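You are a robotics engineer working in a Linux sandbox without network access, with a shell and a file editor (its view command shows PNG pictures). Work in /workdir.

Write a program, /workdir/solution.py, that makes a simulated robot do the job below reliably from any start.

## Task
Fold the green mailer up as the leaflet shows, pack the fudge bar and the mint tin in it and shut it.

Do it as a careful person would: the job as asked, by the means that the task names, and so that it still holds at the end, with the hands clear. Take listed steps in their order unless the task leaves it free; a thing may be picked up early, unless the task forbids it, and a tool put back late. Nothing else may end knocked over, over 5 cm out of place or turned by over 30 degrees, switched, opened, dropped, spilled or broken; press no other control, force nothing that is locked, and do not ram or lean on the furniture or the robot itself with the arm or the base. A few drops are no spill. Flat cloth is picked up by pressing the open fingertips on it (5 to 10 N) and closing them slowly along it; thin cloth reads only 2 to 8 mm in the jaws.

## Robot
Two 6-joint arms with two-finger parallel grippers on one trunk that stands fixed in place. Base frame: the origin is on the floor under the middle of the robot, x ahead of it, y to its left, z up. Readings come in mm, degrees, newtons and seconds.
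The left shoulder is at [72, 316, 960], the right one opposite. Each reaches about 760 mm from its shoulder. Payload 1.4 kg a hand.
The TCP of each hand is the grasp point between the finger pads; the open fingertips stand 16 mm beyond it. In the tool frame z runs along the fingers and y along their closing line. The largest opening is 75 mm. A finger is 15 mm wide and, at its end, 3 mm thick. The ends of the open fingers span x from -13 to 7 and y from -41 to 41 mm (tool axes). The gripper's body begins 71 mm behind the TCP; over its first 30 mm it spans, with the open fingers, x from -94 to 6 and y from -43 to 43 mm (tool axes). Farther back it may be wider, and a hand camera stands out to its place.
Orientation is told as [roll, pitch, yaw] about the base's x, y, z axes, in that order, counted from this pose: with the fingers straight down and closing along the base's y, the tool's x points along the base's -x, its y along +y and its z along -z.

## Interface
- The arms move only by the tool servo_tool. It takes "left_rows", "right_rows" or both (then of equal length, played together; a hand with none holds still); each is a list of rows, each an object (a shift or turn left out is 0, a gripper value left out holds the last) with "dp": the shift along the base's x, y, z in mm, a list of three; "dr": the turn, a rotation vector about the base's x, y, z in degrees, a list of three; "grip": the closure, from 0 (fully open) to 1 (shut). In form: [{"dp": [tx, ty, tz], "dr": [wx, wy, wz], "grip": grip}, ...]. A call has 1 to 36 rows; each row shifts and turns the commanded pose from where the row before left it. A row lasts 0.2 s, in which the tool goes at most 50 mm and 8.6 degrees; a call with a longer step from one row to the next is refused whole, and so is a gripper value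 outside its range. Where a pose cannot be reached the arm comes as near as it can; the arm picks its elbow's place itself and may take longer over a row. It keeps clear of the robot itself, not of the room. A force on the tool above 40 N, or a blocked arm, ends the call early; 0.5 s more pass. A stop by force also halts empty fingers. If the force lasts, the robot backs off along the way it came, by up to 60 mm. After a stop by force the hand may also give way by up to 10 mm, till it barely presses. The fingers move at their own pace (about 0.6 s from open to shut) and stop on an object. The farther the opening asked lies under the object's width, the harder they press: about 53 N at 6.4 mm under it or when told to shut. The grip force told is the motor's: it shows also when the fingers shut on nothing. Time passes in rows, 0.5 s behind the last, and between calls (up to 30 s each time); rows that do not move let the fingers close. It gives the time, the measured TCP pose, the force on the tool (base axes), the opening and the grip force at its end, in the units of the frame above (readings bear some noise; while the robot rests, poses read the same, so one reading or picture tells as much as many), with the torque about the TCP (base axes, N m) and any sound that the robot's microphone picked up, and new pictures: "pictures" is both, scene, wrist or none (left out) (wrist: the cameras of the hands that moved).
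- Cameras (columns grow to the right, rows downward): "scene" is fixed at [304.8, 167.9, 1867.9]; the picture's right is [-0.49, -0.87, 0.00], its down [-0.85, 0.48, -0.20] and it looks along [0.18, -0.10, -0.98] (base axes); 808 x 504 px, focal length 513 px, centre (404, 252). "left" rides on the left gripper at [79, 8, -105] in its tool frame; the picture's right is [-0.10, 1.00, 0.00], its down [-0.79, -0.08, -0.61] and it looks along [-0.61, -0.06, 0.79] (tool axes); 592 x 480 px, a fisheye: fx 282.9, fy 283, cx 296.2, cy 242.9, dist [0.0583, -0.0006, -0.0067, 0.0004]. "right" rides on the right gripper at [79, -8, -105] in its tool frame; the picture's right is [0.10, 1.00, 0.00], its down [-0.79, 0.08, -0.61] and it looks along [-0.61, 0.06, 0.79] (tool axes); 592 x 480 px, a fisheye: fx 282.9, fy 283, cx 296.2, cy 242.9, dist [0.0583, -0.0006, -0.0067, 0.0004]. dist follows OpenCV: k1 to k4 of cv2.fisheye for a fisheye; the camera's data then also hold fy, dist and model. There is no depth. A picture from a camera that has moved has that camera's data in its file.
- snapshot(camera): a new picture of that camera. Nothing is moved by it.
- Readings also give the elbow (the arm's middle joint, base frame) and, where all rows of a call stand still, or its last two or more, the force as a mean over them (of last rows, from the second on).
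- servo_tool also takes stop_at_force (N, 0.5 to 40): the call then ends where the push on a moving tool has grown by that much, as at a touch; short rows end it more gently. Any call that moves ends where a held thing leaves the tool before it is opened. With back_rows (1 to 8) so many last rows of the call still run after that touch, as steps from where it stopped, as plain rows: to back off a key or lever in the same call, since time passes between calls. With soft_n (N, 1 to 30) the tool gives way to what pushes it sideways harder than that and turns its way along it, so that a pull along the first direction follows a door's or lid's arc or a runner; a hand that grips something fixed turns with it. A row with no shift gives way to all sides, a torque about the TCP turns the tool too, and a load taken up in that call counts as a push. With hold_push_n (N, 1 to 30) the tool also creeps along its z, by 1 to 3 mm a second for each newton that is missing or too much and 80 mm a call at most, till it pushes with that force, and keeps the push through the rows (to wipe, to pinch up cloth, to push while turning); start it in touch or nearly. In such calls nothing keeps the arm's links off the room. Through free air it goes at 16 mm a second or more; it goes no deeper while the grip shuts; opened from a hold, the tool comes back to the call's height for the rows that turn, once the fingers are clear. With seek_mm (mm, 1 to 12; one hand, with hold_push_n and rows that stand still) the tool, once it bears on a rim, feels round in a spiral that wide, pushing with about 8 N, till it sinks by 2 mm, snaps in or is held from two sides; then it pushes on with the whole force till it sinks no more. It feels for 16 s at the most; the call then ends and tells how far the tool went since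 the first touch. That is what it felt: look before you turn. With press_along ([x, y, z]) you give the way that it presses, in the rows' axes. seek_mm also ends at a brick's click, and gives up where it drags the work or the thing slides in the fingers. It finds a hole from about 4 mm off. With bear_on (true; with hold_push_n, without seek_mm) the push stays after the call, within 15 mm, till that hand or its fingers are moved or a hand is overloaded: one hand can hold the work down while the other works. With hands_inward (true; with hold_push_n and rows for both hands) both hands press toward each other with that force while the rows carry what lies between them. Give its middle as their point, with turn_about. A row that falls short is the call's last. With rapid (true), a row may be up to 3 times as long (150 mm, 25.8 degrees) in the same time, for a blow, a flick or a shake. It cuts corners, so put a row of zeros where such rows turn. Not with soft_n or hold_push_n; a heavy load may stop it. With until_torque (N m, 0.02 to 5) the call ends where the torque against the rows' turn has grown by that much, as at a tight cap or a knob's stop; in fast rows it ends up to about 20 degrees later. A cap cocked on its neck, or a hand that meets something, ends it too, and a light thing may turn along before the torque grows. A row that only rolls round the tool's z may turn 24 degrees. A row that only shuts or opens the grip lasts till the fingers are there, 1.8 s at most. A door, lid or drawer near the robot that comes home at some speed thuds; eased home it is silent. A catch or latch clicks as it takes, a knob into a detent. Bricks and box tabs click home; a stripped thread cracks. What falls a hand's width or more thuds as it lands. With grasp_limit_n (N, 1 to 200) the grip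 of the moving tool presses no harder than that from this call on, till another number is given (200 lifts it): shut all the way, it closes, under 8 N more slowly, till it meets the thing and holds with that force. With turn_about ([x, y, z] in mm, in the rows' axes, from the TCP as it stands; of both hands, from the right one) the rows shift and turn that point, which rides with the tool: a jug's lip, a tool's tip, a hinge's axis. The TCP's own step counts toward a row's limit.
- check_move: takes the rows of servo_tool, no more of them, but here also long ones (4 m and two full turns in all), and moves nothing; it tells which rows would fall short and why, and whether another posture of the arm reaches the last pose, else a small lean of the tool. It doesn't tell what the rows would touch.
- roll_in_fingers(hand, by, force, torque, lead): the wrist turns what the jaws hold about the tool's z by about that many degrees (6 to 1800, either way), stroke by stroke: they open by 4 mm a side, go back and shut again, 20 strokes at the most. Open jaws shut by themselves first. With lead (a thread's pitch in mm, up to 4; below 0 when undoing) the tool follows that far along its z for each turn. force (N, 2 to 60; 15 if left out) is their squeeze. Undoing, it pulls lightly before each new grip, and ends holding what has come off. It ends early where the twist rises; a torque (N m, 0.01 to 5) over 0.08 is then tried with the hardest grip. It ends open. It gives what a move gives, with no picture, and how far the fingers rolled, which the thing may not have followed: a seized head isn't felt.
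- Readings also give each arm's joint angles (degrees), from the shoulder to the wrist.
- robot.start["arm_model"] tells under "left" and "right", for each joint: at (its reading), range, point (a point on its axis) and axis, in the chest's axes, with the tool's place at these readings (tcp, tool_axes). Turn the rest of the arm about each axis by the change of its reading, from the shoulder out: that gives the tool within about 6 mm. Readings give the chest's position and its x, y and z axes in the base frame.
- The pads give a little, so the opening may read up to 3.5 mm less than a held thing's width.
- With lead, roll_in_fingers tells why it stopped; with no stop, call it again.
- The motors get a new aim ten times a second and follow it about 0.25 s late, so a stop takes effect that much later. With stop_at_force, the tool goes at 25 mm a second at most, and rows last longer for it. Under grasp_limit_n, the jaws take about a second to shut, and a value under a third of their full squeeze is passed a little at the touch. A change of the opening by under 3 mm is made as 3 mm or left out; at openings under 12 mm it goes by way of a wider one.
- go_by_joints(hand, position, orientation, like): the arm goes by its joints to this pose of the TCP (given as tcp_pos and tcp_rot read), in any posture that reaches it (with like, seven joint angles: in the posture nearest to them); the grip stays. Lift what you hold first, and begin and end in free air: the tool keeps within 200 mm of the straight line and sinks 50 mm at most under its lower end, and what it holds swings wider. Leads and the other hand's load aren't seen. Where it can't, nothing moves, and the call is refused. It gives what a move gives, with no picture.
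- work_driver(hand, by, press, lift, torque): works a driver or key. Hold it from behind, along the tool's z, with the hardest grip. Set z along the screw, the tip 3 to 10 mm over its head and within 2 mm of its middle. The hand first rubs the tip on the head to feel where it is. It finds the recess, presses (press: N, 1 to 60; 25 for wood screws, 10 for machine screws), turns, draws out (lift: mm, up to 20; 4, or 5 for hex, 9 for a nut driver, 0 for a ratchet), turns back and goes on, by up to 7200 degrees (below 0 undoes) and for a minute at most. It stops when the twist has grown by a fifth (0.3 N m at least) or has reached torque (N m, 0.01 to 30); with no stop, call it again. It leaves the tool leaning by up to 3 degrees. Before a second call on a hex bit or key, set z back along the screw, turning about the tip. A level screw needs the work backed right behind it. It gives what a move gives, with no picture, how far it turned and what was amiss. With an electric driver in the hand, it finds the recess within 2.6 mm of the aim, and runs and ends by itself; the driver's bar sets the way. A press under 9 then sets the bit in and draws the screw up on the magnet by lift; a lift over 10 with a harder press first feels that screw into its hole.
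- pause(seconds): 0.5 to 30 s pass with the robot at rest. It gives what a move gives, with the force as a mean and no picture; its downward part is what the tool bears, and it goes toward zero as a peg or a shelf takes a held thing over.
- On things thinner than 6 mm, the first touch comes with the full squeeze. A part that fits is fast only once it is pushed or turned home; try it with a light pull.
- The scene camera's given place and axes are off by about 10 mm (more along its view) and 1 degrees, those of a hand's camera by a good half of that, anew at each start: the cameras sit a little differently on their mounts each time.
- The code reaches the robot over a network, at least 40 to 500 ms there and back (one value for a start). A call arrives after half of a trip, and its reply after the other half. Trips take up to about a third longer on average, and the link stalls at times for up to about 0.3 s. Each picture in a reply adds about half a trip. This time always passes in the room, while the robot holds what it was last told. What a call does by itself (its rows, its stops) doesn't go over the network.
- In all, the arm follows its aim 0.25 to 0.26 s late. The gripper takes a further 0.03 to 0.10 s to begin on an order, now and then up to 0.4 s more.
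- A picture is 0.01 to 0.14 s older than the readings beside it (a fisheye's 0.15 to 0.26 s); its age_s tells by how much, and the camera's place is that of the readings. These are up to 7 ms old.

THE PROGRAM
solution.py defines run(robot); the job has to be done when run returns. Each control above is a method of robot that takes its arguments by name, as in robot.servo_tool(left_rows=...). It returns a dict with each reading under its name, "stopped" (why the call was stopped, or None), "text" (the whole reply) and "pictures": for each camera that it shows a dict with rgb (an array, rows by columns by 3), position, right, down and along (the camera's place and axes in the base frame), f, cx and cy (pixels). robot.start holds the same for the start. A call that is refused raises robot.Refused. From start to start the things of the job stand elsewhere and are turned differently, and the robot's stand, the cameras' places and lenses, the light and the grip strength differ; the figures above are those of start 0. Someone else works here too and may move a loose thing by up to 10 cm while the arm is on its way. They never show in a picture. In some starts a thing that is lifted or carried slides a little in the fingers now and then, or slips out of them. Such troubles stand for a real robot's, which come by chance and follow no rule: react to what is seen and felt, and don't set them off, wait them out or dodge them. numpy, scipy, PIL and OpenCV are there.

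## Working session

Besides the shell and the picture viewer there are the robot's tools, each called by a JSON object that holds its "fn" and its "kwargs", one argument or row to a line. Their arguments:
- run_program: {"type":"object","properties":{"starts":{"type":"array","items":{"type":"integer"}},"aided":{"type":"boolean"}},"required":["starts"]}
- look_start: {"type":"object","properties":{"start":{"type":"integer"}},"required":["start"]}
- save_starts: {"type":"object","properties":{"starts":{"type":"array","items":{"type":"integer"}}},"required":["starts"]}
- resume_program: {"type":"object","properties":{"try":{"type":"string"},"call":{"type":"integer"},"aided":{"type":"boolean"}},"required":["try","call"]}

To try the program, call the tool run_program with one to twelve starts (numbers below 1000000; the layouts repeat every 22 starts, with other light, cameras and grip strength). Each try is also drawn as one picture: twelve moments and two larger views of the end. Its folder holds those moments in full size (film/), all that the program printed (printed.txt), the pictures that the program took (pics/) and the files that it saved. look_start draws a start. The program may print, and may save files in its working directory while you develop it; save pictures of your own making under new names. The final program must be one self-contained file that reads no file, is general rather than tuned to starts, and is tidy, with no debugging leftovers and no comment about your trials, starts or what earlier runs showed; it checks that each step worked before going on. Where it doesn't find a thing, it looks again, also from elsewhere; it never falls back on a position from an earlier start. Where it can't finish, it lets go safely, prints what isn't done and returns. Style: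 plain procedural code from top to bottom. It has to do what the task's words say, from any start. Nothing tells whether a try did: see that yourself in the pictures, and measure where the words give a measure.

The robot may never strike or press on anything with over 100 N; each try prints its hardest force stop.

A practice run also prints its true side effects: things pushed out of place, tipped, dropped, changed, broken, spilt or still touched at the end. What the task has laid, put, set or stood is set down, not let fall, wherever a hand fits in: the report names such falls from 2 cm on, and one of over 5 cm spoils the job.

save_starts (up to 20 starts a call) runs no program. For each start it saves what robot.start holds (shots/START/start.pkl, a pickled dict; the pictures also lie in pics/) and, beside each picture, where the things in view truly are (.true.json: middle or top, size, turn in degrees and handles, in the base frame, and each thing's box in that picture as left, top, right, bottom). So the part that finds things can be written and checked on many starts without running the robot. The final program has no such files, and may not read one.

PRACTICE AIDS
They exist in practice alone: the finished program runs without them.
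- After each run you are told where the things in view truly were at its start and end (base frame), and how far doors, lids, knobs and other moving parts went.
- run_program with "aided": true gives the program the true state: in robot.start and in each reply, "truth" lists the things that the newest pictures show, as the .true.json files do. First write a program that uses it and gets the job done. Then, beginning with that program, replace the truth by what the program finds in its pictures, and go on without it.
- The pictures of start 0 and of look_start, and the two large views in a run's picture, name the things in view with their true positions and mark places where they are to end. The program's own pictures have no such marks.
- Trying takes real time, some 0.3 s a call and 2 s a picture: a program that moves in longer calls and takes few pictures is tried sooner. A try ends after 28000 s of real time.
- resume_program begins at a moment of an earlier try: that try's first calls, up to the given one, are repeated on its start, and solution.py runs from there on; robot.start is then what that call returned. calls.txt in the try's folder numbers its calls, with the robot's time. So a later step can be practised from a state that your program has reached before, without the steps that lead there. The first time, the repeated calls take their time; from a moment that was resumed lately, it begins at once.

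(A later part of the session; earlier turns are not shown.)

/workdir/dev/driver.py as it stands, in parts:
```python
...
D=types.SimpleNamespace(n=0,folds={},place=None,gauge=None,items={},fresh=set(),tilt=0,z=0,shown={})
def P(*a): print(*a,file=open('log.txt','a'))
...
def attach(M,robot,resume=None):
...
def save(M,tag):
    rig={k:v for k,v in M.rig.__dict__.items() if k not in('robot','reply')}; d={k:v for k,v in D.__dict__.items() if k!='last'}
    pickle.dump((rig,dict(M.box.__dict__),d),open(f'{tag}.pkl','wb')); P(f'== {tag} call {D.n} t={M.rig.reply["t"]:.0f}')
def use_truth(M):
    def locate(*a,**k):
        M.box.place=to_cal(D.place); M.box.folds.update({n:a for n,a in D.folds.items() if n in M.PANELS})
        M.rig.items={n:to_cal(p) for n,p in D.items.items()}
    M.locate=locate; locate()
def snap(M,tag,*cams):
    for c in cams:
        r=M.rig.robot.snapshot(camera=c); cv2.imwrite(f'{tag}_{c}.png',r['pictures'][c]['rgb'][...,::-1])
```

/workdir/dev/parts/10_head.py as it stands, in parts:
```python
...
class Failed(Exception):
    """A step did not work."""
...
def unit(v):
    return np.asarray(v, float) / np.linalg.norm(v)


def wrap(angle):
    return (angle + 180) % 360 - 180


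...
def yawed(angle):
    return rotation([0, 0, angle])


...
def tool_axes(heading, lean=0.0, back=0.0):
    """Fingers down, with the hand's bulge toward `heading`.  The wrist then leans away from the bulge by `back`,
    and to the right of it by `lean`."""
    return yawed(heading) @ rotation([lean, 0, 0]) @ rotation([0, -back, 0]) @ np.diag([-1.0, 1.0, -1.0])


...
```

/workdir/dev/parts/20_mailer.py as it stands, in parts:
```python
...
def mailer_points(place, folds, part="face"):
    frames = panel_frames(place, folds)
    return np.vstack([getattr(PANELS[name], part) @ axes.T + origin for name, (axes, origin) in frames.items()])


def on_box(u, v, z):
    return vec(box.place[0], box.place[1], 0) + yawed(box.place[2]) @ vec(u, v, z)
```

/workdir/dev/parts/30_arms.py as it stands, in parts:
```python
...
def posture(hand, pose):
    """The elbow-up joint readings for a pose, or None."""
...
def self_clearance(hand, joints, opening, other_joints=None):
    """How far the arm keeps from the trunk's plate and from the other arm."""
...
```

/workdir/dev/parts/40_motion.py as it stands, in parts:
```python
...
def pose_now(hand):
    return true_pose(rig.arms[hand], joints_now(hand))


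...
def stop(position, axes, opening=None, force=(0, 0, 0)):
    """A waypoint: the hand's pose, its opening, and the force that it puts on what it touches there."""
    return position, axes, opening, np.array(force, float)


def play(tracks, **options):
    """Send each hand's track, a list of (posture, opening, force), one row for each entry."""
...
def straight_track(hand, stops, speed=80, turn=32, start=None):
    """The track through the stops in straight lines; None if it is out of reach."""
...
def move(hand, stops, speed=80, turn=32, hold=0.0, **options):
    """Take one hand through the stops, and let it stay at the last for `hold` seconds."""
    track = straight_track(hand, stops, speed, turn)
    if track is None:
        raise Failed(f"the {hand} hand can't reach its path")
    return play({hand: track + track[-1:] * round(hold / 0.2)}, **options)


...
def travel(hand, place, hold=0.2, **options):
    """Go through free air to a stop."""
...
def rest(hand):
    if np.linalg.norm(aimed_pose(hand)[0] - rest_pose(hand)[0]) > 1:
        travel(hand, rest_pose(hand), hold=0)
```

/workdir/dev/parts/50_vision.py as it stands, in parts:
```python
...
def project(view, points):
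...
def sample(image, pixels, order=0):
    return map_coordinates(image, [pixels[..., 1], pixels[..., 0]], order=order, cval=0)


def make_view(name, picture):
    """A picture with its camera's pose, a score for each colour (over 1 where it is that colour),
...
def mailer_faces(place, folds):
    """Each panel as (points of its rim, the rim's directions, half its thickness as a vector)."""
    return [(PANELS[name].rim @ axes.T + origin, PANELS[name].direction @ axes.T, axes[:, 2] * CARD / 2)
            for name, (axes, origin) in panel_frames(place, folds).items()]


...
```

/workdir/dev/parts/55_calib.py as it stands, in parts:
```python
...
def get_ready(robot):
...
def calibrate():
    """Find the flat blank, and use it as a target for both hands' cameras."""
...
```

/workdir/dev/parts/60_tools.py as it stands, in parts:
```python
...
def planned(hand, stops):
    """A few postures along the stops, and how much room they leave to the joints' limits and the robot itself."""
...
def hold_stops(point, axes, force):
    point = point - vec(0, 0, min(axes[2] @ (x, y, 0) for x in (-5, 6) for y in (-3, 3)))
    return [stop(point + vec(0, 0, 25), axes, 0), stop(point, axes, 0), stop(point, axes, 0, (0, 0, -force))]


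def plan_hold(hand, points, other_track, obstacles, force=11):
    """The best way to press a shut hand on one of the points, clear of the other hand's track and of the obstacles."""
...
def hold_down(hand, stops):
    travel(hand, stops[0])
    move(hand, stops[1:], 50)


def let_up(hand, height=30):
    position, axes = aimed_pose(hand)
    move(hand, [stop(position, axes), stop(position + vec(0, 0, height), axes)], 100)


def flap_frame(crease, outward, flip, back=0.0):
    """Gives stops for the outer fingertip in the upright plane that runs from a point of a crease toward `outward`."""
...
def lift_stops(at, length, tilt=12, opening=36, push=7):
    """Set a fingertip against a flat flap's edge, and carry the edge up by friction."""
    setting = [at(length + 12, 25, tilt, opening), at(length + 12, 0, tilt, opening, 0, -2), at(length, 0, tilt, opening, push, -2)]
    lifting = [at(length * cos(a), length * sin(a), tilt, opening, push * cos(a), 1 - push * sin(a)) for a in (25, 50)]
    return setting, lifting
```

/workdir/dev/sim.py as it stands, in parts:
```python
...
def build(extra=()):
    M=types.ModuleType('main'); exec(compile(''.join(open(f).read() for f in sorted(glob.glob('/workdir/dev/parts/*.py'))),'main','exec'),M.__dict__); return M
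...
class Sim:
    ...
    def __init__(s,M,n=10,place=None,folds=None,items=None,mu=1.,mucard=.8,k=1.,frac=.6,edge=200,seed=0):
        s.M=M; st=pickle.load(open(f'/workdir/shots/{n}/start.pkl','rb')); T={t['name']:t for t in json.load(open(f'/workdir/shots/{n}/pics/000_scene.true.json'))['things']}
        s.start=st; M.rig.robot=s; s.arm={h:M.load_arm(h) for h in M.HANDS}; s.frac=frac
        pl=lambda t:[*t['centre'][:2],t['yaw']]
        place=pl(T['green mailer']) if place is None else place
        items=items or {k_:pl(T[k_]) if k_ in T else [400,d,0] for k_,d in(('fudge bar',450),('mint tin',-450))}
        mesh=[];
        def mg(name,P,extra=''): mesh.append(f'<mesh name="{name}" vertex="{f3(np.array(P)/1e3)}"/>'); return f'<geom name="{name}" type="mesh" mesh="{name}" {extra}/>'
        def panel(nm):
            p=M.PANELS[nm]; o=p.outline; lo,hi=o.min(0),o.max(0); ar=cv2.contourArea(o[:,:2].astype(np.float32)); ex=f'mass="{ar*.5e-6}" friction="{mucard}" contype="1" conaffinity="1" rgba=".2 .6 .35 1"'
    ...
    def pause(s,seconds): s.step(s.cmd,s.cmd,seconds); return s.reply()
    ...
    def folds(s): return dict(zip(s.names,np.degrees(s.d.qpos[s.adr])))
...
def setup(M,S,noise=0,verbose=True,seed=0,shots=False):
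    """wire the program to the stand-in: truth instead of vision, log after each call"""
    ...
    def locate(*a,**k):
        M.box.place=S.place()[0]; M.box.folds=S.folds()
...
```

```bash
cd /workdir; cat runs/018_start10/log.txt | cut -c1-170; cat runs/018_start10/solution.py
```

```text
1 pre l:248,480,950 e-2,0,0 F-1,-1,0 r:370,41,808 e-0,-2,2 F-5,-6,1 box370,43,741,-87 
2 down r:371,44,760 e1,1,8 F2,0,3 box370,43,741,-87 
3 drag r:373,25,761 e3,12,9 F3,4,2 box370,35,742,-86 
4 rot r:365,12,760 e-5,-1,8 F-7,-6,4 box374,30,741,-85 
5 rot r:378,17,760 e8,4,8 F-2,-1,3 box374,30,742,-85 
6 up r:370,10,811 e0,-2,-5 F-2,-3,-2 box374,30,742,-85 
7 pre r:409,-73,804 e-1,0,-1 F4,2,-0 box374,30,742,-85 
8 pre l:338,135,806 e-0,2,1 F-5,2,0 r:409,-74,804 e-1,-0,-2 F3,1,-0 box374,30,742,-85 
9 down l:340,133,760 e2,-0,10 F-1,1,6 r:411,-72,758 e1,1,7 F-2,-1,3 box374,30,741,-85 
10 rot l:343,136,760 e-12,-2,9 F-3,2,6 r:409,-71,758 e16,7,8 F8,2,1 box374,30,741,-85 
11 rot l:353,137,760 e-21,-3,10 F-6,1,6 r:392,-76,758 e18,4,8 F3,1,1 box374,29,742,-89 
12 rot l:372,136,760 e-20,-2,10 F-4,1,2 r:373,-74,758 e18,4,8 F3,-0,2 box377,29,741,-95 
13 rot l:393,132,760 e-17,-1,10 F-9,1,6 r:355,-70,758 e17,4,8 F2,-0,1 box380,28,742,-102 
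14 up l:407,131,804 e-3,-2,-1 F3,-0,-1 r:338,-74,801 e-0,-1,-4 F0,-0,-1 box380,28,742,-102 
15 pre l:424,196,807 e-0,-1,1 F-4,0,0 r:336,-141,803 e-0,0,-3 F2,1,-1 box380,28,742,-102 
16 down l:425,195,759 e1,-1,9 F-2,0,4 r:337,-141,757 e1,0,7 F-1,-0,5 box380,28,742,-102 
17 rot l:417,198,760 e22,-4,10 F4,0,4 r:349,-144,757 e-16,2,7 F-5,-0,4 box382,28,742,-100 
18 rot l:391,199,761 e26,-3,10 F3,-1,3 r:380,-144,757 e-14,2,7 F-7,-1,4 box382,29,742,-92 
19 rot l:364,194,761 e28,-3,11 F6,2,4 r:413,-140,757 e-11,1,7 F-8,-2,4 box381,26,742,-85 
20 up l:334,196,802 e-2,-1,-3 F0,1,-4 r:422,-137,803 e-2,4,-2 F4,1,-1 box380,27,742,-84 
import sys; sys.path.insert(0,'/workdir/dev')
from lib0 import *
def run(robot):
    b=Bot(robot); c,B=b.box(); c[2]=740
    b.go('pre',right=tip(c+A(0,0,50),R0),left=(A(250,480,950),R0),rg=0,v=200)
    b.go('down',right=[tip(c+A(0,0,5),R0),tip(c+A(0,0,-4),R0)],v=50)
    c=c+A(0,-30,0)
    b.go('drag',right=tip(c+A(0,0,-4),R0),v=50)
    b.go('rot',right=tip(c+A(0,0,-4),Rz(30)@R0),w=20)
    b.go('rot',right=tip(c+A(0,0,-4),Rz(0)@R0),w=20)
    b.go('up',right=tip(c+A(0,0,60),R0),v=100)
    c,B=b.box(); c[2]=740
    Rl=zx([0,-.3,-1],[-1,0,0]); Rr=zx([0,.3,-1],[-1,0,0])
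    def two(a,z,r=105): return dict(left=tip(c+A(-r*S(a),r*C(a),z),Rl),right=tip(c+A(r*S(a),-r*C(a),z),Rr))
    b.go('pre',right=two(20,50)['right'],lg=1,rg=1,v=150)
    b.go('pre',**two(20,50),lg=1,rg=1,v=150)
    b.go('down',**two(20,-5),v=50)
    for a in (10,0,-10,-20): b.go('rot',**two(a,-5),v=50)
    b.go('up',**two(-20,50),v=100)
    c,B=b.box(); c[2]=740
    b.go('pre',**two(-15,50,170),v=150)
    b.go('down',**two(-15,-5,170),v=50)
    for a in (-5,5,15): b.go('rot',**two(a,-5,170),v=50)
    b.go('up',**two(15,50,170),v=100,pictures='scene')
```

```bash
cd /workdir; cat > /tmp/m1.py <<'E'
import sys,time; sys.path.insert(0,'/workdir/dev')
from sim import *
M=build(); out=[]
for n in range(20):
    st=pickle.load(open(f'/workdir/shots/{n}/start.pkl','rb'))
    M.get_ready(types.SimpleNamespace(start=st)); v=M.make_view('scene',st['pictures']['scene'])
    g=np.mgrid[900:100:-5,750:-750:-5,0:1].reshape(3,-1).T.astype(float); px=M.project(v,g)
    im=np.stack([M.sample(st['pictures']['scene']['rgb'][...,c],px) for c in(2,1,0)],-1).reshape(160,300,3).copy()
    w=(M.sample(v.colour['table'],px)>1).reshape(160,300); e=w^cv2.erode(w.astype(np.uint8),np.ones((3,3)))>0; im[e]=(255,0,255)
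    for x in(200,400,600): im[(900-x)//5,::4]=255
    for y in(-400,0,400): im[::4,(750-y)//5]=255
    cv2.putText(im,str(n),(3,14),0,.5,(0,255,255)); out.append(im)
cv2.imwrite('/tmp/a.png',np.vstack([np.hstack(out[i:i+4]) for i in range(0,20,4)]))
E
python3 /tmp/m1.py
```

```text
(no output)
```

View /tmp/a.png

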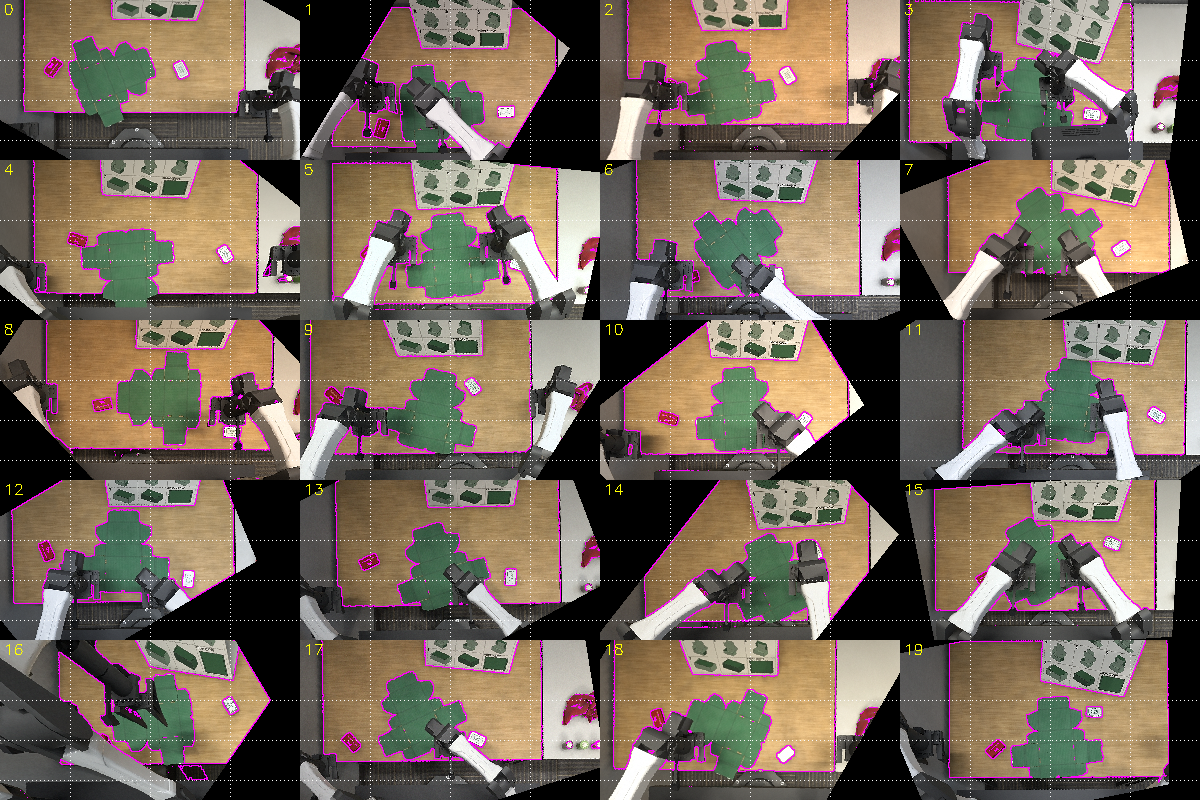

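```bash
cd /workdir
cat > dev/parts/57_table.py <<'E'
def map_table(views):
    """Find the table's near edge and ends, and the foot of the leaflet that stands at its back."""
    xs, ys = np.arange(120, 850, 5), np.arange(-750, 751, 5)
    grid = np.stack([*np.meshgrid(xs, ys, indexing="ij"), np.zeros((len(xs), len(ys)))], axis=-1)
    votes = np.zeros((2, len(xs), len(ys)))
    for view in views:
        pixels, sight = project(view, grid), grid - view.camera[0]
        weight = sample(view.clear, pixels) * (sight[..., 2] / np.linalg.norm(sight, axis=-1)) ** 4
        votes += weight * [sample(view.colour["table"], pixels) > 1, sample(view.colour["mailer"], pixels) < 1]
    wood = votes[0] > 0.3 * votes[1] + 1e-3
    wood = cv2.morphologyEx(wood.astype(np.uint8), cv2.MORPH_OPEN, np.ones((5, 5))) > 0
    middle = np.abs(ys) < 450
    near = np.percentile(xs[wood[:, middle].argmax(axis=0)], 35)
    strip = wood[(xs > near + 20) & (xs < near + 220)].mean(axis=0) > 0.4
    behind = xs > near + 370
    blocked = np.stack([~wood[:, i] for i in np.flatnonzero(np.abs(ys) < 380)], axis=1)[behind]
    blank = np.zeros(wood.shape, np.uint8)
    for rim, _, _ in mailer_faces(box.place, box.folds):
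        cv2.fillPoly(blank, [((rim[:, 1::-1] - (ys[0], xs[0])) / 5).round().astype(np.int32)], 1)
    solid = ~wood & (cv2.dilate(blank, np.ones((5, 5))) == 0)
    solid = cv2.morphologyEx(solid.astype(np.uint8), cv2.MORPH_OPEN, np.ones((5, 25))) > 0
    rows = np.flatnonzero(behind & solid[:, np.abs(ys) < 380].any(axis=1))
    far = xs[rows[0]] if len(rows) else near + 430
    rig.table = SimpleNamespace(near=near, far=far, right=ys[strip].min(), left=ys[strip].max())
    rig.fixtures = np.mgrid[far:far + 1, -450:451:25, 20:321:25].reshape(3, -1).T.astype(float)
    return wood


E
sed -i '/blocked = np.stack/d' dev/parts/57_table.py
cat > dev/parts/65_slide.py <<'E'


# ---------------------------------------------------------------- laying the blank out

MIDDLE = vec(0, 55, 0)
PRESS_POINTS = [(s * u, v) for s in (-1, 1) for u, v in
                ((190, 0), (125, 0), (110, -88), (110, 88), (55, -88), (45, 250), (95, 185), (40, 175), (0, 0))]


def placed(place, points):
    return points @ yawed(place[2]).T + vec(place[0], place[1], 0)


def way_between(start, goal, steps):
    """Places on the way from start to goal at which the mailer keeps off the leaflet."""
    rim = mailer_points((0, 0, 0), box.folds, "rim")
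    places = []
    for share in np.linspace(0, 1, steps + 1):
        yaw = start[2] + share * wrap(goal[2] - start[2])
        middle = (1 - share) * placed(start, MIDDLE) + share * placed(goal, MIDDLE)
        place = vec(*(middle - yawed(yaw) @ MIDDLE)[:2], yaw)
        place[0] -= max(0, placed(place, rim)[:, 0].max() - rig.table.far + 20) * min(1, 5 * share)
        places.append(place)
    return places


def plan_stroke(way, force):
    """Two fingertips' stops that press on the flat blank, as far apart as can be, and take it along the way."""
    options = {hand: [] for hand in HANDS}
    for u, v in PRESS_POINTS:
        path = np.array([placed(place, vec(u, v, CARD)) for place in way])
        for hand in HANDS:
            axes = tool_axes(0, SIDE[hand] * 20)
            if path[:, 0].min() > rig.table.near + 15:
                stops = hold_stops(path[0], axes, force)
                stops += [stop(stops[1][0] + b - path[0], axes, 0, 0.6 * force * unit(b - a + 1e-6) - vec(0, 0, force))
                          for a, b in zip(path, path[1:])]
                track, room = planned(hand, stops[:3] + stops[4::4] + stops[-1:])
                if room > 8:
                    options[hand].append((path[0], stops, track))
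    pairs = [(left, right) for left in options["left"] for right in options["right"]]
    for left, right in sorted(pairs, key=lambda pair: -np.linalg.norm(pair[0][0] - pair[1][0])):
        if left[0][1] > right[0][1] + 60 and all(
                self_clearance("left", left[2][i * (len(left[2]) - 1) // 4][0], 0, right[2][i * (len(right[2]) - 1) // 4][0]) > 12
                for i in range(5)):
            return {"left": left[1], "right": right[1]}
    return None


def move_both(stops, speed=80, turn=32, hold=0.0):
    tracks = {hand: straight_track(hand, stops[hand], speed, turn) for hand in stops}
    if None in tracks.values():
        raise Failed("a hand can't reach its path")
    count = max(len(track) for track in tracks.values())
    return play({hand: [track[(i + 1) * len(track) // count - 1 if i >= count // len(track) else 0] for i in range(count)]
                 + track[-1:] * round(hold / 0.2) for hand, track in tracks.items()})


def slide_blank(goal, force=6, speed=90):
    """Slide and turn the flat blank to a place, stroke by stroke, under two fingertips."""
    for _ in range(10):
        turn, distance = abs(wrap(goal[2] - box.place[2])), np.linalg.norm(placed(goal, MIDDLE) - placed(box.place, MIDDLE))
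        if turn < 6 and distance < 22:
            return
        beyond = box.place + 1.25 * vec(*(goal - box.place)[:2], wrap(goal[2] - box.place[2]))
        way = way_between(box.place, beyond, int(turn / 3.5 + distance / 12) + 2)
        for count in (14, 10, 7, 4):
            stops = plan_stroke(way[:count + 1], force)
            if stops:
                break
        else:
            raise Failed("the hands can't reach the blank")
        for hand in HANDS:
            if self_clearance(hand, posture(hand, stops[hand][0]), 0) < 12:
                rest(OTHER[hand])
            travel(hand, stops[hand][0], hold=0)
        move_both({hand: stops[hand][1:3] for hand in HANDS}, 60)
        move_both({hand: stops[hand][3:] for hand in HANDS}, speed)
        move_both({hand: [stop(*pose_now(hand)), stop(pose_now(hand)[0] + vec(0, 0, 40), stops[hand][0][1])] for hand in HANDS}, 150)
        locate()
    raise Failed("the blank doesn't follow the fingers")
E
cat > /tmp/m2.py <<'E'
import sys,time; sys.path.insert(0,'/workdir/dev')
from sim import *
M=build(); out=[]
for n in (10,12):
    rig,box,d=pickle.load(open(f'/workdir/runs/019_start{n}/cal.pkl','rb')); M.rig.__dict__.update(rig); M.box.__dict__.update(box)
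    t0=time.time(); out.append(M.map_table(pickle.load(open(f'/workdir/runs/019_start{n}/views.pkl','rb')))[::-1,::-1]); print(M.rig.table,time.time()-t0)
cv2.imwrite('/tmp/a.png',np.hstack(out).astype(np.uint8)*255)
import time
for n in (3,4,0,14,11,7):
    M=build(); S=Sim(M,n,mu=1,mucard=.8,edge=150); setup(M,S,verbose=False); near={3:185,4:235,0:335,14:190,11:275,7:335}[n]; M.rig.table=types.SimpleNamespace(near=near,far=near+440)
    for h in M.HANDS: M.rest(h)
    yaw=0 if abs(M.box.place[2])<90 else 180; goal=M.vec(near+170,-60 if yaw==0 else 60,yaw); t0=time.time()
    loc=M.locate; M.locate=lambda: (loc(),print('  ',M.box.place.round()))
    print(n,M.box.place,goal)
    try: M.slide_blank(goal)
    except M.Failed as e: print(e)
    print(S.t,time.time()-t0)
E
python3 /tmp/m2.py
```

```text
namespace(near=np.float64(230.0), far=np.int64(705), right=np.int64(-470), left=np.int64(650)) 0.35077691078186035
namespace(near=np.float64(285.0), far=np.int64(775), right=np.int64(-440), left=np.int64(690)) 0.3216860294342041
3 [311.99961967  98.00010987 -95.99985562] [355.  60. 180.]
   [312.  98. -96.]
   [313.  97. -97.]
   [313.  97. -97.]
   [314.  97. -97.]
   [314.  96. -98.]
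   [314.  96. -99.]
   [315.  96. -99.]
   [ 315.   95. -100.]
   [ 315.   95. -101.]
   [ 316.   95. -102.]
the blank doesn't follow the fingers
97.4000000000005 16.43542242050171
4 [423.42859419 113.91424527  94.21849648] [405.  60. 180.]
   [426. 115.  99.]
   [429. 116. 103.]
   [430. 115. 110.]
   [423. 114. 117.]
   [417. 110. 125.]
   [412. 105. 134.]
   [409. 100. 141.]
   [407.  97. 143.]
   [405.  94. 145.]
   [404.  92. 147.]
the blank doesn't follow the fingers
92.80000000000044 16.733004808425903
0 [ 486.00000584  256.00000196 -157.99999894] [505.  60. 180.]
   [ 487.  251. -158.]
   [ 488.  246. -159.]
a hand can't reach its path
31.39999999999996 6.032046318054199
14 [ 327.99999773 -154.99999427  -64.99999894] [360. -60.   0.]
   [ 332. -151.  -64.]
   [ 338. -146.  -62.]
   [ 341. -144.  -62.]
   [ 344. -141.  -61.]
   [ 350. -136.  -59.]
   [ 353. -133.  -59.]
   [ 355. -131.  -58.]
   [ 359. -128.  -57.]
   [ 363. -124.  -56.]
   [ 366. -121.  -55.]
the blank doesn't follow the fingers
95.00000000000047 20.415867567062378
11 [420.00000111 -53.99999394 -96.99999894] [445.  60. 180.]
   [ 418.  -20. -117.]
   [ 418.   12. -138.]
   [ 414.   35. -153.]
   [ 420.   52. -165.]
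   [ 421.   53. -166.]
   [ 422.   53. -167.]
   [ 422.   54. -168.]
   [ 423.   54. -168.]
   [ 423.   54. -169.]
   [ 424.   54. -169.]
the blank doesn't follow the fingers
81.80000000000031 16.4336154460907
7 [487.99999686 -32.99999469 -55.99999894] [505. -60.   0.]
   [490. -36. -53.]
   [490. -40. -52.]
   [490. -44. -50.]
   [491. -48. -48.]
   [492. -51. -46.]
   [493. -53. -45.]
   [494. -56. -43.]
   [495. -59. -42.]
   [497. -61. -40.]
   [499. -63. -39.]
the blank doesn't follow the fingers
93.00000000000044 20.54881453514099
```

View /tmp/a.png

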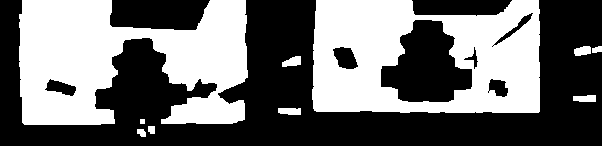

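```bash
cd /workdir; sed -i 's/^    return wood$//' dev/parts/57_table.py; sed -i 's/    return views\n$//' dev/parts/55_calib.py
cat >> dev/driver.py <<'E'
def begin(robot,G,resume=None,truth=True):
    M=build(); W=attach(M,robot,resume and f'/workdir/runs/{resume}.pkl')
    if not resume:
        M.get_ready(W); views=M.calibrate(); M.map_table(views); pickle.dump(views,open('views.pkl','wb'))
        if D.place is not None: D.gauge=(D.place.copy(),M.box.place.copy())
        P('gauge',D.gauge,len(views),M.rig.table)
        for h,a in M.rig.arms.items(): P(h,a.offsets,a.shift,a.tip_shift,a.camera[0]-a.mount[0])
    if truth: use_truth(M)
    if not resume: save(M,'cal')
    G.update({k:v for k,v in M.__dict__.items() if k[0]!='_' and k!='run'}); return M
E
cat > solution.py <<'E'
import sys; sys.path.insert(0,'/workdir/dev')
from driver import *
def run(robot):
    M=begin(robot,globals())
    yaw=0 if abs(box.place[2])<90 else 180; goal=vec(rig.table.near+170,-60 if yaw==0 else 60,yaw)
    try: slide_blank(goal)
    except Failed as e: P('fail',e)
    for h in HANDS: rest(h)
    snap(M,'end','scene'); locate(); save(M,'slid')
E
```

```text
(no output)
```

{"fn": "run_program", "kwargs": {
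  "starts": [3,4,14],
  "aided": true
}}

```text
start 3: the program ran to its end; ended at 103 s after 58 calls; force stops 0; side effects: none; picture: runs/020_start3/film.png
truly, at the start (base frame, mm): green mailer middle [312.0, 98.0, 741.0], turned -96.0 degrees; fudge bar middle [442.0, 396.0, 749.0], turned -150.0 degrees; green mailer inside top [316.0, 98.0, 743.0], turned -96.0 degrees; mint tin middle [320.0, -225.0, 749.0], turned -97.0 degrees; green mailer right outer wall middle [298.0, -26.0, 741.0], turned to -0.0 degrees (shut 90.0, open 0.0); green mailer right wall top middle [294.0, -60.0, 741.0], turned to 0.0 degrees (shut 90.0, open 0.0); green mailer right front ear middle [213.0, -6.0, 741.0], turned to -0.0 degrees (shut 90.0, open 0.0); green mailer right inner wall middle [290.0, -94.0, 741.0], turned to 0.0 degrees (shut 90.0, open 0.0); green mailer right back ear middle [385.0, -25.0, 741.0], turned to 0.0 degrees (shut 90.0, open 0.0); green mailer front wall middle [225.0, 108.0, 741.0], turned to 0.0 degrees (shut 90.0, open 0.0); green mailer left wall top middle [330.0, 257.0, 741.0], turned to 0.0 degrees (shut 90.0, open 0.0); green mailer left outer wall middle [326.0, 223.0, 741.0], turned to -0.0 degrees (shut 90.0, open 0.0); green mailer left inner wall middle [334.0, 291.0, 741.0], turned to 0.0 degrees (shut 90.0, open 0.0); green mailer left back ear middle [411.0, 203.0, 741.0], turned to 0.0 degrees (shut 90.0, open 0.0); green mailer back wall middle [400.0, 89.0, 741.0], turned to -0.0 degrees (shut 90.0, open 0.0); green mailer left front ear middle [239.0, 222.0, 741.0], turned to -0.0 degrees (shut 90.0, open 0.0)
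truly, at the end (base frame, mm): green mailer middle [335.0, 66.0, 742.0], turned -176.0 degrees; fudge bar middle [442.0, 396.0, 749.0], turned -150.0 degrees; green mailer inside top [335.0, 62.0, 743.0], turned -176.0 degrees; mint tin middle [275.0, -244.0, 749.0], turned -47.0 degrees; green mailer tuck flap middle [353.0, -191.0, 741.0], turned to 0.0 degrees (shut 90.0, open 0.0); green mailer front wall middle [329.0, 153.0, 742.0], turned to 0.0 degrees (shut 90.0, open 0.0); green mailer right front ear middle [214.0, 144.0, 742.0], turned to 0.0 degrees (shut 90.0, open 0.0); chocolate mousse middle [250.0, -550.0, 769.0], turned -90.0 degrees; green mailer right lid wing middle [242.0, -116.0, 742.0], turned to 0.0 degrees (shut 90.0, open 0.0); green mailer lid middle [347.0, -108.0, 742.0], turned to 0.0 degrees (shut 90.0, open 0.0); green mailer left front ear middle [444.0, 160.0, 742.0], turned to -0.0 degrees (shut 90.0, open 0.0); green mailer left lid wing middle [452.0, -101.0, 742.0], turned to 0.0 degrees (shut 90.0, open 0.0); pistachio mousse middle [250.0, -625.0, 769.0], turned -90.0 degrees; green mailer right outer wall middle [210.0, 57.0, 742.0], turned to 0.0 degrees (shut 90.0, open 0.0); green mailer right wall top middle [176.0, 55.0, 742.0], turned to 0.0 degrees (shut 90.0, open 0.0); green mailer right back ear middle [226.0, -28.0, 742.0], turned to 0.0 degrees (shut 90.0, open 0.0)
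truly, parts that move: green mailer right outer wall turns from 90 (shut) to 0 (open) degrees: -0 at the start, -0 to -0 on the way, 0 at the end; green mailer right wall top turns from 90 (shut) to 0 (open) degrees: 0 at the start, 0 to 0 on the way, 0 at the end; green mailer right front ear turns from 90 (shut) to 0 (open) degrees: -0 at the start, -0 to -0 on the way, 0 at the end; green mailer right inner wall turns from 90 (shut) to 0 (open) degrees: 0 at the start, 0 to 0 on the way, 0 at the end; green mailer right back ear turns from 90 (shut) to 0 (open) degrees: 0 at the start, 0 to 0 on the way, 0 at the end; green mailer front wall turns from 90 (shut) to 0 (open) degrees: 0 at the start, 0 to 0 on the way, 0 at the end; green mailer left wall top turns from 90 (shut) to 0 (open) degrees: 0 at the start, 0 to 0 on the way, 0 at the end; green mailer left outer wall turns from 90 (shut) to 0 (open) degrees: -0 at the start, -0 to -0 on the way, 0 at the end

start 4: the program ran to its end; ended at 146 s after 63 calls; force stops 0; side effects: none; picture: runs/020_start4/film.png
truly, at the start (base frame, mm): green mailer middle [424.0, 114.0, 741.0], turned 94.0 degrees; fudge bar middle [496.0, 361.0, 749.0], turned 72.0 degrees; green mailer inside top [420.0, 114.0, 743.0], turned 94.0 degrees; mint tin middle [425.0, -365.0, 749.0], turned 31.0 degrees; chocolate mousse middle [300.0, -650.0, 769.0], turned -90.0 degrees; green mailer right inner wall middle [409.0, 308.0, 741.0], turned to 0.0 degrees (shut 90.0, open 0.0); green mailer right wall top middle [412.0, 274.0, 741.0], turned to 0.0 degrees (shut 90.0, open 0.0); green mailer right back ear middle [329.0, 223.0, 741.0], turned to 0.0 degrees (shut 90.0, open 0.0); green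 mailer right lid wing middle [241.0, 207.0, 741.0], turned to 0.0 degrees (shut 90.0, open 0.0); pistachio mousse middle [300.0, -725.0, 769.0], turned -90.0 degrees; green mailer right outer wall middle [414.0, 239.0, 741.0], turned to 0.0 degrees (shut 90.0, open 0.0); green mailer right front ear middle [502.0, 235.0, 741.0], turned to -0.0 degrees (shut 90.0, open 0.0); raspberry mousse middle [300.0, -800.0, 769.0], turned -90.0 degrees; red napkin middle [491.0, -750.0, 762.0], its own corners [[414.0, -772.0, 745.0], [484.0, -844.0, 741.0], [566.0, -836.0, 772.0], [409.0, -635.0, 744.0]], 18% lying open; green mailer lid middle [250.0, 102.0, 741.0], turned to -0.0 degrees (shut 90.0, open 0.0)
truly, at the end (base frame, mm): green mailer middle [401.0, 58.0, 742.0], turned 174.0 degrees; fudge bar middle [496.0, 361.0, 749.0], turned 72.0 degrees; green mailer inside top [401.0, 54.0, 743.0], turned 174.0 degrees; mint tin middle [425.0, -365.0, 749.0], turned 31.0 degrees; green mailer tuck flap middle [373.0, -198.0, 742.0], turned to -0.0 degrees (shut 90.0, open 0.0); green mailer right front ear middle [296.0, 157.0, 742.0], turned to 0.0 degrees (shut 90.0, open 0.0); green mailer front wall middle [410.0, 145.0, 742.0], turned to -0.0 degrees (shut 90.0, open 0.0); green mailer right lid wing middle [277.0, -104.0, 742.0], turned to 0.0 degrees (shut 90.0, open 0.0); green mailer lid middle [382.0, -115.0, 742.0], turned to 0.0 degrees (shut 90.0, open 0.0); green mailer right outer wall middle [277.0, 72.0, 742.0], turned to 0.0 degrees (shut 90.0, open 0.0); green mailer right wall top middle [242.0, 76.0, 742.0], turned to -0.0 degrees (shut 90.0, open 0.0); green mailer right inner wall middle [208.0, 79.0, 742.0], turned to 0.0 degrees (shut 90.0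, open 0.0); green mailer left lid wing middle [487.0, -127.0, 742.0], turned to 0.0 degrees (shut 90.0, open 0.0); green mailer left front ear middle [525.0, 132.0, 741.0], turned to -0.0 degrees (shut 90.0, open 0.0); chocolate mousse middle [300.0, -650.0, 769.0], turned -90.0 degrees; green mailer right back ear middle [277.0, -16.0, 742.0], turned to 0.0 degrees (shut 90.0, open 0.0)
truly, parts that move: green mailer right inner wall turns from 90 (shut) to 0 (open) degrees: 0 at the start, 0 to 0 on the way, 0 at the end; green mailer right wall top turns from 90 (shut) to 0 (open) degrees: 0 at the start, 0 to 0 on the way, -0 at the end; green mailer right back ear turns from 90 (shut) to 0 (open) degrees: 0 at the start, 0 to 0 on the way, 0 at the end; green mailer right lid wing turns from 90 (shut) to 0 (open) degrees: 0 at the start, 0 to 0 on the way, 0 at the end; green mailer right outer wall turns from 90 (shut) to 0 (open) degrees: 0 at the start, 0 to 0 on the way, 0 at the end; green mailer right front ear turns from 90 (shut) to 0 (open) degrees: -0 at the start, -0 to -0 on the way, 0 at the end; green mailer lid turns from 90 (shut) to 0 (open) degrees: -0 at the start, -0 to -0 on the way, 0 at the end; green mailer back wall turns from 90 (shut) to 0 (open) degrees: -0 at the start, -0 to -0 on the way, -0 at the end

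start 14: the program ran to its end; ended at 125 s after 58 calls; force stops 0; side effects: none; picture: runs/020_start14/film.png
truly, at the start (base frame, mm): green mailer middle [328.0, -155.0, 741.0], turned -65.0 degrees; fudge bar middle [308.0, 233.0, 749.0], turned 3.0 degrees; green mailer inside top [332.0, -154.0, 743.0], turned -65.0 degrees; mint tin middle [522.0, -315.0, 749.0], turned 23.0 degrees; green mailer left wall top middle [261.0, -10.0, 741.0], turned to 0.0 degrees (shut 90.0, open 0.0); green mailer left inner wall middle [247.0, 21.0, 741.0], turned to 0.0 degrees (shut 90.0, open 0.0); green mailer left outer wall middle [276.0, -42.0, 741.0], turned to -0.0 degrees (shut 90.0, open 0.0); green mailer left back ear middle [359.0, -15.0, 741.0], turned to 0.0 degrees (shut 90.0, open 0.0); green mailer left front ear middle [201.0, -87.0, 741.0], turned to -0.0 degrees (shut 90.0, open 0.0); green mailer left lid wing middle [443.0, 13.0, 741.0], turned to 0.0 degrees (shut 90.0, open 0.0); green mailer right front ear middle [298.0, -296.0, 741.0], turned to -0.0 degrees (shut 90.0, open 0.0); green mailer back wall middle [408.0, -118.0, 741.0], turned to -0.0 degrees (shut 90.0, open 0.0); green mailer front wall middle [249.0, -192.0, 741.0], turned to 0.0 degrees (shut 90.0, open 0.0); green mailer right outer wall middle [381.0, -269.0, 741.0], turned to -0.0 degrees (shut 90.0, open 0.0); green mailer right wall top middle [395.0, -300.0, 741.0], turned to 0.0 degrees (shut 90.0, open 0.0); green mailer right inner wall middle [409.0, -332.0, 741.0], turned to 0.0 degrees (shut 90.0, open 0.0)
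truly, at the end (base frame, mm): green mailer middle [340.0, -69.0, 742.0], turned -3.0 degrees; fudge bar middle [304.0, 244.0, 749.0], turned 1.0 degrees; green mailer inside top [340.0, -65.0, 743.0], turned -3.0 degrees; mint tin middle [539.0, -307.0, 749.0], turned 9.0 degrees; green mailer tuck flap middle [354.0, 188.0, 741.0], turned to 0.0 degrees (shut 90.0, open 0.0); green mailer front wall middle [335.0, -156.0, 742.0], turned to 0.0 degrees (shut 90.0, open 0.0); green mailer left front ear middle [220.0, -149.0, 742.0], turned to 0.0 degrees (shut 90.0, open 0.0); green mailer left lid wing middle [244.0, 112.0, 742.0], turned to 0.0 degrees (shut 90.0, open 0.0); green mailer lid middle [349.0, 106.0, 742.0], turned to -0.0 degrees (shut 90.0, open 0.0); green mailer right front ear middle [450.0, -161.0, 742.0], turned to -0.0 degrees (shut 90.0, open 0.0); green mailer left outer wall middle [215.0, -62.0, 742.0], turned to 0.0 degrees (shut 90.0, open 0.0); green mailer right lid wing middle [454.0, 100.0, 742.0], turned to 0.0 degrees (shut 90.0, open 0.0); green mailer left wall top middle [180.0, -60.0, 742.0], turned to 0.0 degrees (shut 90.0, open 0.0); green mailer left inner wall middle [146.0, -58.0, 742.0], turned to 0.0 degrees (shut 90.0, open 0.0); green mailer left back ear middle [230.0, 24.0, 742.0], turned to 0.0 degrees (shut 90.0, open 0.0); green mailer back wall middle [345.0, 19.0, 742.0], turned to -0.0 degrees (shut 90.0, open 0.0)
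truly, parts that move: green mailer left wall top turns from 90 (shut) to 0 (open) degrees: 0 at the start, 0 to 0 on the way, 0 at the end; green mailer left inner wall turns from 90 (shut) to 0 (open) degrees: 0 at the start, 0 to 0 on the way, 0 at the end; green mailer left outer wall turns from 90 (shut) to 0 (open) degrees: -0 at the start, -0 to -0 on the way, 0 at the end; green mailer left back ear turns from 90 (shut) to 0 (open) degrees: 0 at the start, 0 to 0 on the way, 0 at the end; green mailer left front ear turns from 90 (shut) to 0 (open) degrees: -0 at the start, -0 to -0 on the way, 0 at the end; green mailer left lid wing turns from 90 (shut) to 0 (open) degrees: 0 at the start, 0 to 0 on the way, 0 at the end; green mailer right front ear turns from 90 (shut) to 0 (open) degrees: -0 at the start, -0 to -0 on the way, -0 at the end; green mailer back wall turns from 90 (shut) to 0 (open) degrees: -0 at the start, -0 to -0 on the way, -0 at the end
```

```bash
cd /workdir; for s in 3 4 14; do grep gauge runs/020_start$s/log.txt; sed -n '/== cal/,$p' runs/020_start$s/log.txt | grep -v "slide_blank\|run:" | cut -c1-150 | grep -E "box|fail"; done
```

```text
gauge (array([312.,  98., -96.]), array([313.7,  99. , -96.4])) 16 namespace(near=np.float64(190.0), far=np.int64(610), right=np.int64(-440), left=np.int64(695))
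43 move_both:902 l @-191,1,4 e-1,1,0 F0,-1,5 w0 r @98,184,3 e3,-1,-1 F3,-6,5 w0 box312,98,-96/z1,t0 
44 move_both:902 l @-133,141,5 e1,-4,1 F1,-3,3 w0 r @194,85,3 e-5,5,-1 F-4,6,5 w0 box305,91,-130/z1,t0 
48 move_both:902 l @-110,-88,4 e-0,0,0 F2,-0,4 w0 r @48,250,3 e3,-0,-1 F-2,1,3 w0 box305,92,-130/z1,t0 
49 move_both:902 l @-151,54,4 e2,-6,0 F2,-6,4 w0 r @184,203,3 e-7,4,-1 F-5,3,4 w0 box317,78,-160/z1,t0 mint310,-230,-88,0,0 
54 move_both:902 l @-165,-1,5 e5,-4,1 F0,-3,4 w0 r @106,247,3 e-6,1,-1 F-4,2,5 w0 box335,66,-176/z1,t0 mint275,-243,-48,0,0 
gauge (array([424., 114.,  94.]), array([429.4, 122.1,  95.3])) 15 namespace(near=np.float64(245.0), far=np.int64(730), right=np.int64(-525), left=np.int64(605))
43 move_both:902 l @190,0,4 e-0,0,-0 F1,-3,3 w0 r @-113,89,2 e-3,1,-2 F0,-2,6 w0 box424,114,94/z1,t0 
44 move_both:902 l @128,118,5 e-1,-3,1 F1,-3,5 w0 r @-161,-8,-0 e-7,2,-4 F-3,9,5 w0 box420,94,124/z1,t0 
49 move_both:902 l @119,23,5 e-5,-2,1 F-1,-4,4 w0 r @-212,101,-4 e-2,8,-8 F2,5,2 w0 box404,66,150/z1,t0 
54 move_both:902 l @125,6,6 e-3,1,2 F-1,-1,3 w0 r @-200,192,-4 e-4,4,-8 F6,3,2 w0 box391,33,169 
55 move_both:902 l @126,6,44 e2,0,-2 F-1,-1,-2 w0 r @-197,193,31 e4,1,-4 F6,3,-0 w0 box390,32,169/z1,t0 
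58 move_both:902 l @-110,-87,4 e-0,1,0 F-5,0,4 w0 r @48,254,1 e3,4,-3 F1,0,1 w0 box390,33,169/z1,t0 
59 move_both:902 l @-107,-134,4 e-0,4,-0 F-9,3,4 w0 r @-34,228,1 e-8,3,-3 F3,1,1 w0 box401,58,174/z1,t0 
gauge (array([ 328., -155.,  -65.]), array([ 334.3, -154.3,  -65.3])) 15 namespace(near=np.float64(190.0), far=np.int64(660), right=np.int64(-590), left=np.int64(535))
43 move_both:902 l @-98,186,2 e-3,1,-2 F-6,-5,6 w0 r @111,-87,5 e1,1,1 F1,1,6 w0 box328,-155,-65/z1,t0 
44 move_both:902 l @-213,120,2 e8,3,-2 F5,3,5 w0 r @106,17,5 e-1,-3,1 F-1,-7,5 w0 box323,-124,-37/z1,t0 mint539,-307,9,0,0 
49 move_both:902 l @-192,241,2 e4,1,-2 F4,2,5 w0 r @124,54,5 e-4,-4,1 F-4,-7,5 w0 box329,-82,-11/z1,t0 
54 move_both:902 l @-74,263,2 e6,-1,-2 F4,-0,6 w0 r @147,-31,4 e-6,-4,0 F-7,-5,5 w0 box340,-69,-3/z1,t0 fudg304,244,1,0,0 
```

```bash
cd /workdir; grep "==" runs/020_start*/log.txt
cat > solution.py <<'E'
import sys; sys.path.insert(0,'/workdir/dev')
from driver import *
def run(robot):
    M=begin(robot,globals(),'020_start4/slid')
    h,o='left','right'; yaw=box.place[2]; out=yaw-90; flip=-1 if cos(out+90)<0 else 1
    u=35*np.sign(cos(yaw))*-1
    at=flap_frame(on_box(u,-FLOOR_V,0),out,flip)
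    setting,_=lift_stops(at,WALL)
    lifting=[at(WALL*cos(a),WALL*sin(a),12,36,7*cos(a),1-7*sin(a)) for a in (27,54,80)]
    sweep=lambda a,f=0: at(45*cos(a)+3*sin(a),45*sin(a)-3*cos(a)+1.5,45,0,f*sin(a),f*cos(a))
    tr,room=planned(h,setting+lifting+[sweep(a) for a in(30,90,140)])
    obs=np.vstack([mailer_points(box.place,dict(box.folds,front=a)) for a in(90,120,141)]); obs=obs[obs[:,2]>8]
    hs,sc=plan_hold(o,[on_box(u,40,3),on_box(-u,40,3)],tr,obs); P(room,sc)
    hold_down(o,hs); travel(h,setting[0]); move(h,setting[1:2],60); move(h,setting[2:],40); save(M,'set')
    move(h,lifting,160)
    move(h,[at(20,75,20,36),at(75,65,45,0)],120); locate()
    a=box.folds['front']
    move(h,[at(70,8,45,0),sweep(a-15)],80)
    move(h,[sweep(a) for a in(45,70,95,120)],80)
    for f,t in((3,0),(3,6),(14,0),(14,6),(14,20),(25,3)):
        move(h,[sweep(125,2),sweep(141,f)],80)
        if t: P('pause',t); rig.reply=rig.robot.pause(seconds=t)
        move(h,[sweep(a) for a in(120,95,60)],80)
    rig.reply=rig.robot.pause(seconds=20); P(D.folds['front'])
    move(h,[at(70,70,45,0)]); let_up(o); locate(); save(M,'front'); snap(M,'end','scene')
E
```

```text
runs/020_start14/log.txt:== cal call 40 t=82
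runs/020_start14/log.txt:== slid call 58 t=124
runs/020_start3/log.txt:== cal call 40 t=65
runs/020_start3/log.txt:== slid call 58 t=103
runs/020_start4/log.txt:== cal call 40 t=88
runs/020_start4/log.txt:== slid call 63 t=145
```

{"fn": "resume_program", "kwargs": {
  "try": "020_start4",
  "call": 63,
  "aided": true
}}

```text
start 4: the program ran to its end; ended at 264 s after 29 calls; force stops 0; side effects: none; picture: runs/021_start4/film.png
truly, at the start (base frame, mm): green mailer middle [424.0, 114.0, 741.0], turned 94.0 degrees; fudge bar middle [496.0, 361.0, 749.0], turned 72.0 degrees; green mailer inside top [420.0, 114.0, 743.0], turned 94.0 degrees; mint tin middle [425.0, -365.0, 749.0], turned 31.0 degrees; chocolate mousse middle [300.0, -650.0, 769.0], turned -90.0 degrees; green mailer right inner wall middle [409.0, 308.0, 741.0], turned to 0.0 degrees (shut 90.0, open 0.0); green mailer right wall top middle [412.0, 274.0, 741.0], turned to 0.0 degrees (shut 90.0, open 0.0); green mailer right back ear middle [329.0, 223.0, 741.0], turned to 0.0 degrees (shut 90.0, open 0.0); green mailer right lid wing middle [241.0, 207.0, 741.0], turned to 0.0 degrees (shut 90.0, open 0.0); pistachio mousse middle [300.0, -725.0, 769.0], turned -90.0 degrees; green mailer right outer wall middle [414.0, 239.0, 741.0], turned to 0.0 degrees (shut 90.0, open 0.0); green mailer right front ear middle [502.0, 235.0, 741.0], turned to -0.0 degrees (shut 90.0, open 0.0); raspberry mousse middle [300.0, -800.0, 769.0], turned -90.0 degrees; red napkin middle [491.0, -750.0, 762.0], its own corners [[414.0, -772.0, 745.0], [484.0, -844.0, 741.0], [566.0, -836.0, 772.0], [409.0, -635.0, 744.0]], 18% lying open; green mailer lid middle [250.0,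 102.0, 741.0], turned to -0.0 degrees (shut 90.0, open 0.0)
truly, at the end (base frame, mm): green mailer middle [401.0, 52.0, 741.0], turned 173.0 degrees; fudge bar middle [496.0, 361.0, 749.0], turned 72.0 degrees; green mailer inside top [401.0, 48.0, 743.0], turned 173.0 degrees; mint tin middle [425.0, -365.0, 749.0], turned 31.0 degrees; green mailer back wall middle [390.0, -36.0, 741.0], turned to -0.0 degrees (shut 90.0, open 0.0); green mailer front wall middle [412.0, 139.0, 742.0], turned to 0.0 degrees (shut 90.0, open 0.0); green mailer right back ear middle [276.0, -20.0, 742.0], turned to 0.0 degrees (shut 90.0, open 0.0); green mailer right outer wall middle [277.0, 68.0, 742.0], turned to 0.0 degrees (shut 90.0, open 0.0); green mailer right front ear middle [298.0, 152.0, 742.0], turned to -0.0 degrees (shut 90.0, open 0.0); green mailer right wall top middle [243.0, 72.0, 742.0], turned to -0.1 degrees (shut 90.0, open 0.0); green mailer lid middle [379.0, -121.0, 742.0], turned to 0.0 degrees (shut 90.0, open 0.0); green mailer right lid wing middle [274.0, -108.0, 742.0], turned to 0.0 degrees (shut 90.0, open 0.0); green mailer left back ear middle [504.0, -49.0, 742.0], turned to 0.0 degrees (shut 90.0, open 0.0); green mailer left outer wall middle [525.0, 36.0, 742.0], turned to 0.0 degrees (shut 90.0, open 0.0); green mailer right inner wall middle [209.0, 76.0, 741.0], turned to 0.0 degrees (shut 90.0, open 0.0); green mailer left front ear middle [526.0, 123.0, 742.0], turned to 0.0 degrees (shut 90.0, open 0.0)
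truly, parts that move: green mailer right inner wall turns from 90 (shut) to 0 (open) degrees: 0 at the start, 0 to 0 on the way, 0 at the end; green mailer right wall top turns from 90 (shut) to 0 (open) degrees: 0 at the start, -0.1 to 0 on the way, -0.1 at the end; green mailer right back ear turns from 90 (shut) to 0 (open) degrees: 0 at the start, 0 to 0 on the way, 0 at the end; green mailer right lid wing turns from 90 (shut) to 0 (open) degrees: 0 at the start, 0 to 0 on the way, 0 at the end; green mailer right outer wall turns from 90 (shut) to 0 (open) degrees: 0 at the start, 0 to 1.8 on the way, 0 at the end; green mailer right front ear turns from 90 (shut) to 0 (open) degrees: -0 at the start, -0 to -0 on the way, -0 at the end; green mailer lid turns from 90 (shut) to 0 (open) degrees: -0 at the start, -0 to 0.1 on the way, 0 at the end; green mailer back wall turns from 90 (shut) to 0 (open) degrees: -0 at the start, -0 to 10 on the way, -0 at the end
```

```bash
cd /workdir; head -16 runs/021_start4/log.txt | cut -c1-150; tail -3 runs/021_start4/log.txt; ls runs/021_start4/film; head -3 runs/021_start4/calls.txt; tail -2 runs/021_start4/calls.txt
```

```text
85.1812980635015 27.75
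64 hold_down:822 r @34,42,31 e-1,2,2 F-2,-3,0 w0 
65 hold_down:823 r @36,44,1 e1,4,-3 F0,1,11 w0 box401,58,174 
66 run:14 l @37,-115,30 e2,-1,1 F1,0,0 w36 
67 run:14 l @35,-116,5 e-0,-2,1 F-1,-0,5 w36 
68 run:14 l @36,-99,6 e1,3,2 F3,-6,2 w36 box401,58,174/z1,t0 
== set call 68 t=159
69 run:15 l @36,-91,45 e1,-41,-20 F3,-10,0 w37 box401,57,174/z10,t10 ro=2 B=10 F=12 
70 run:16 l @35,-131,65 e0,0,-0 F3,1,2 w0 box401,57,174 ro=0 B=-0 F=0 
71 run:18 l @26,-114,3 e-9,-14,16 F2,-9,10 w0 box401,53,173 
72 run:19 l @34,-38,40 e-1,-0,-2 F1,0,0 w0 box401,51,173 
73 run:21 l @38,-23,29 e3,1,-3 F1,1,1 w0 
74 run:23 l @35,-82,39 e-0,1,-0 F1,1,0 w0 
75 run:21 l @38,-24,27 e3,1,-5 F4,0,2 w0 
pause 6
77 run:23 l @35,-82,38 e0,1,-1 F1,0,0 w0 
90 run:25 l @37,-126,66 e2,2,-4 F3,0,-1 w0 
91 let_up:828 r @34,41,33 e-1,2,-1 F1,2,-1 w0 box401,52,173 
== front call 91 t=263
00_0s.png
01_18s.png
02_34s.png
03_55s.png
04_77s.png
05_95s.png
06_112s.png
07_134s.png
08_156s.png
09_184s.png
10_238s.png
11_264s.png
1 2.2 s servo_tool
2 3.9 s servo_tool
3 4.5 s snapshot
91 262.9 s servo_tool
92 263.5 s snapshot
```

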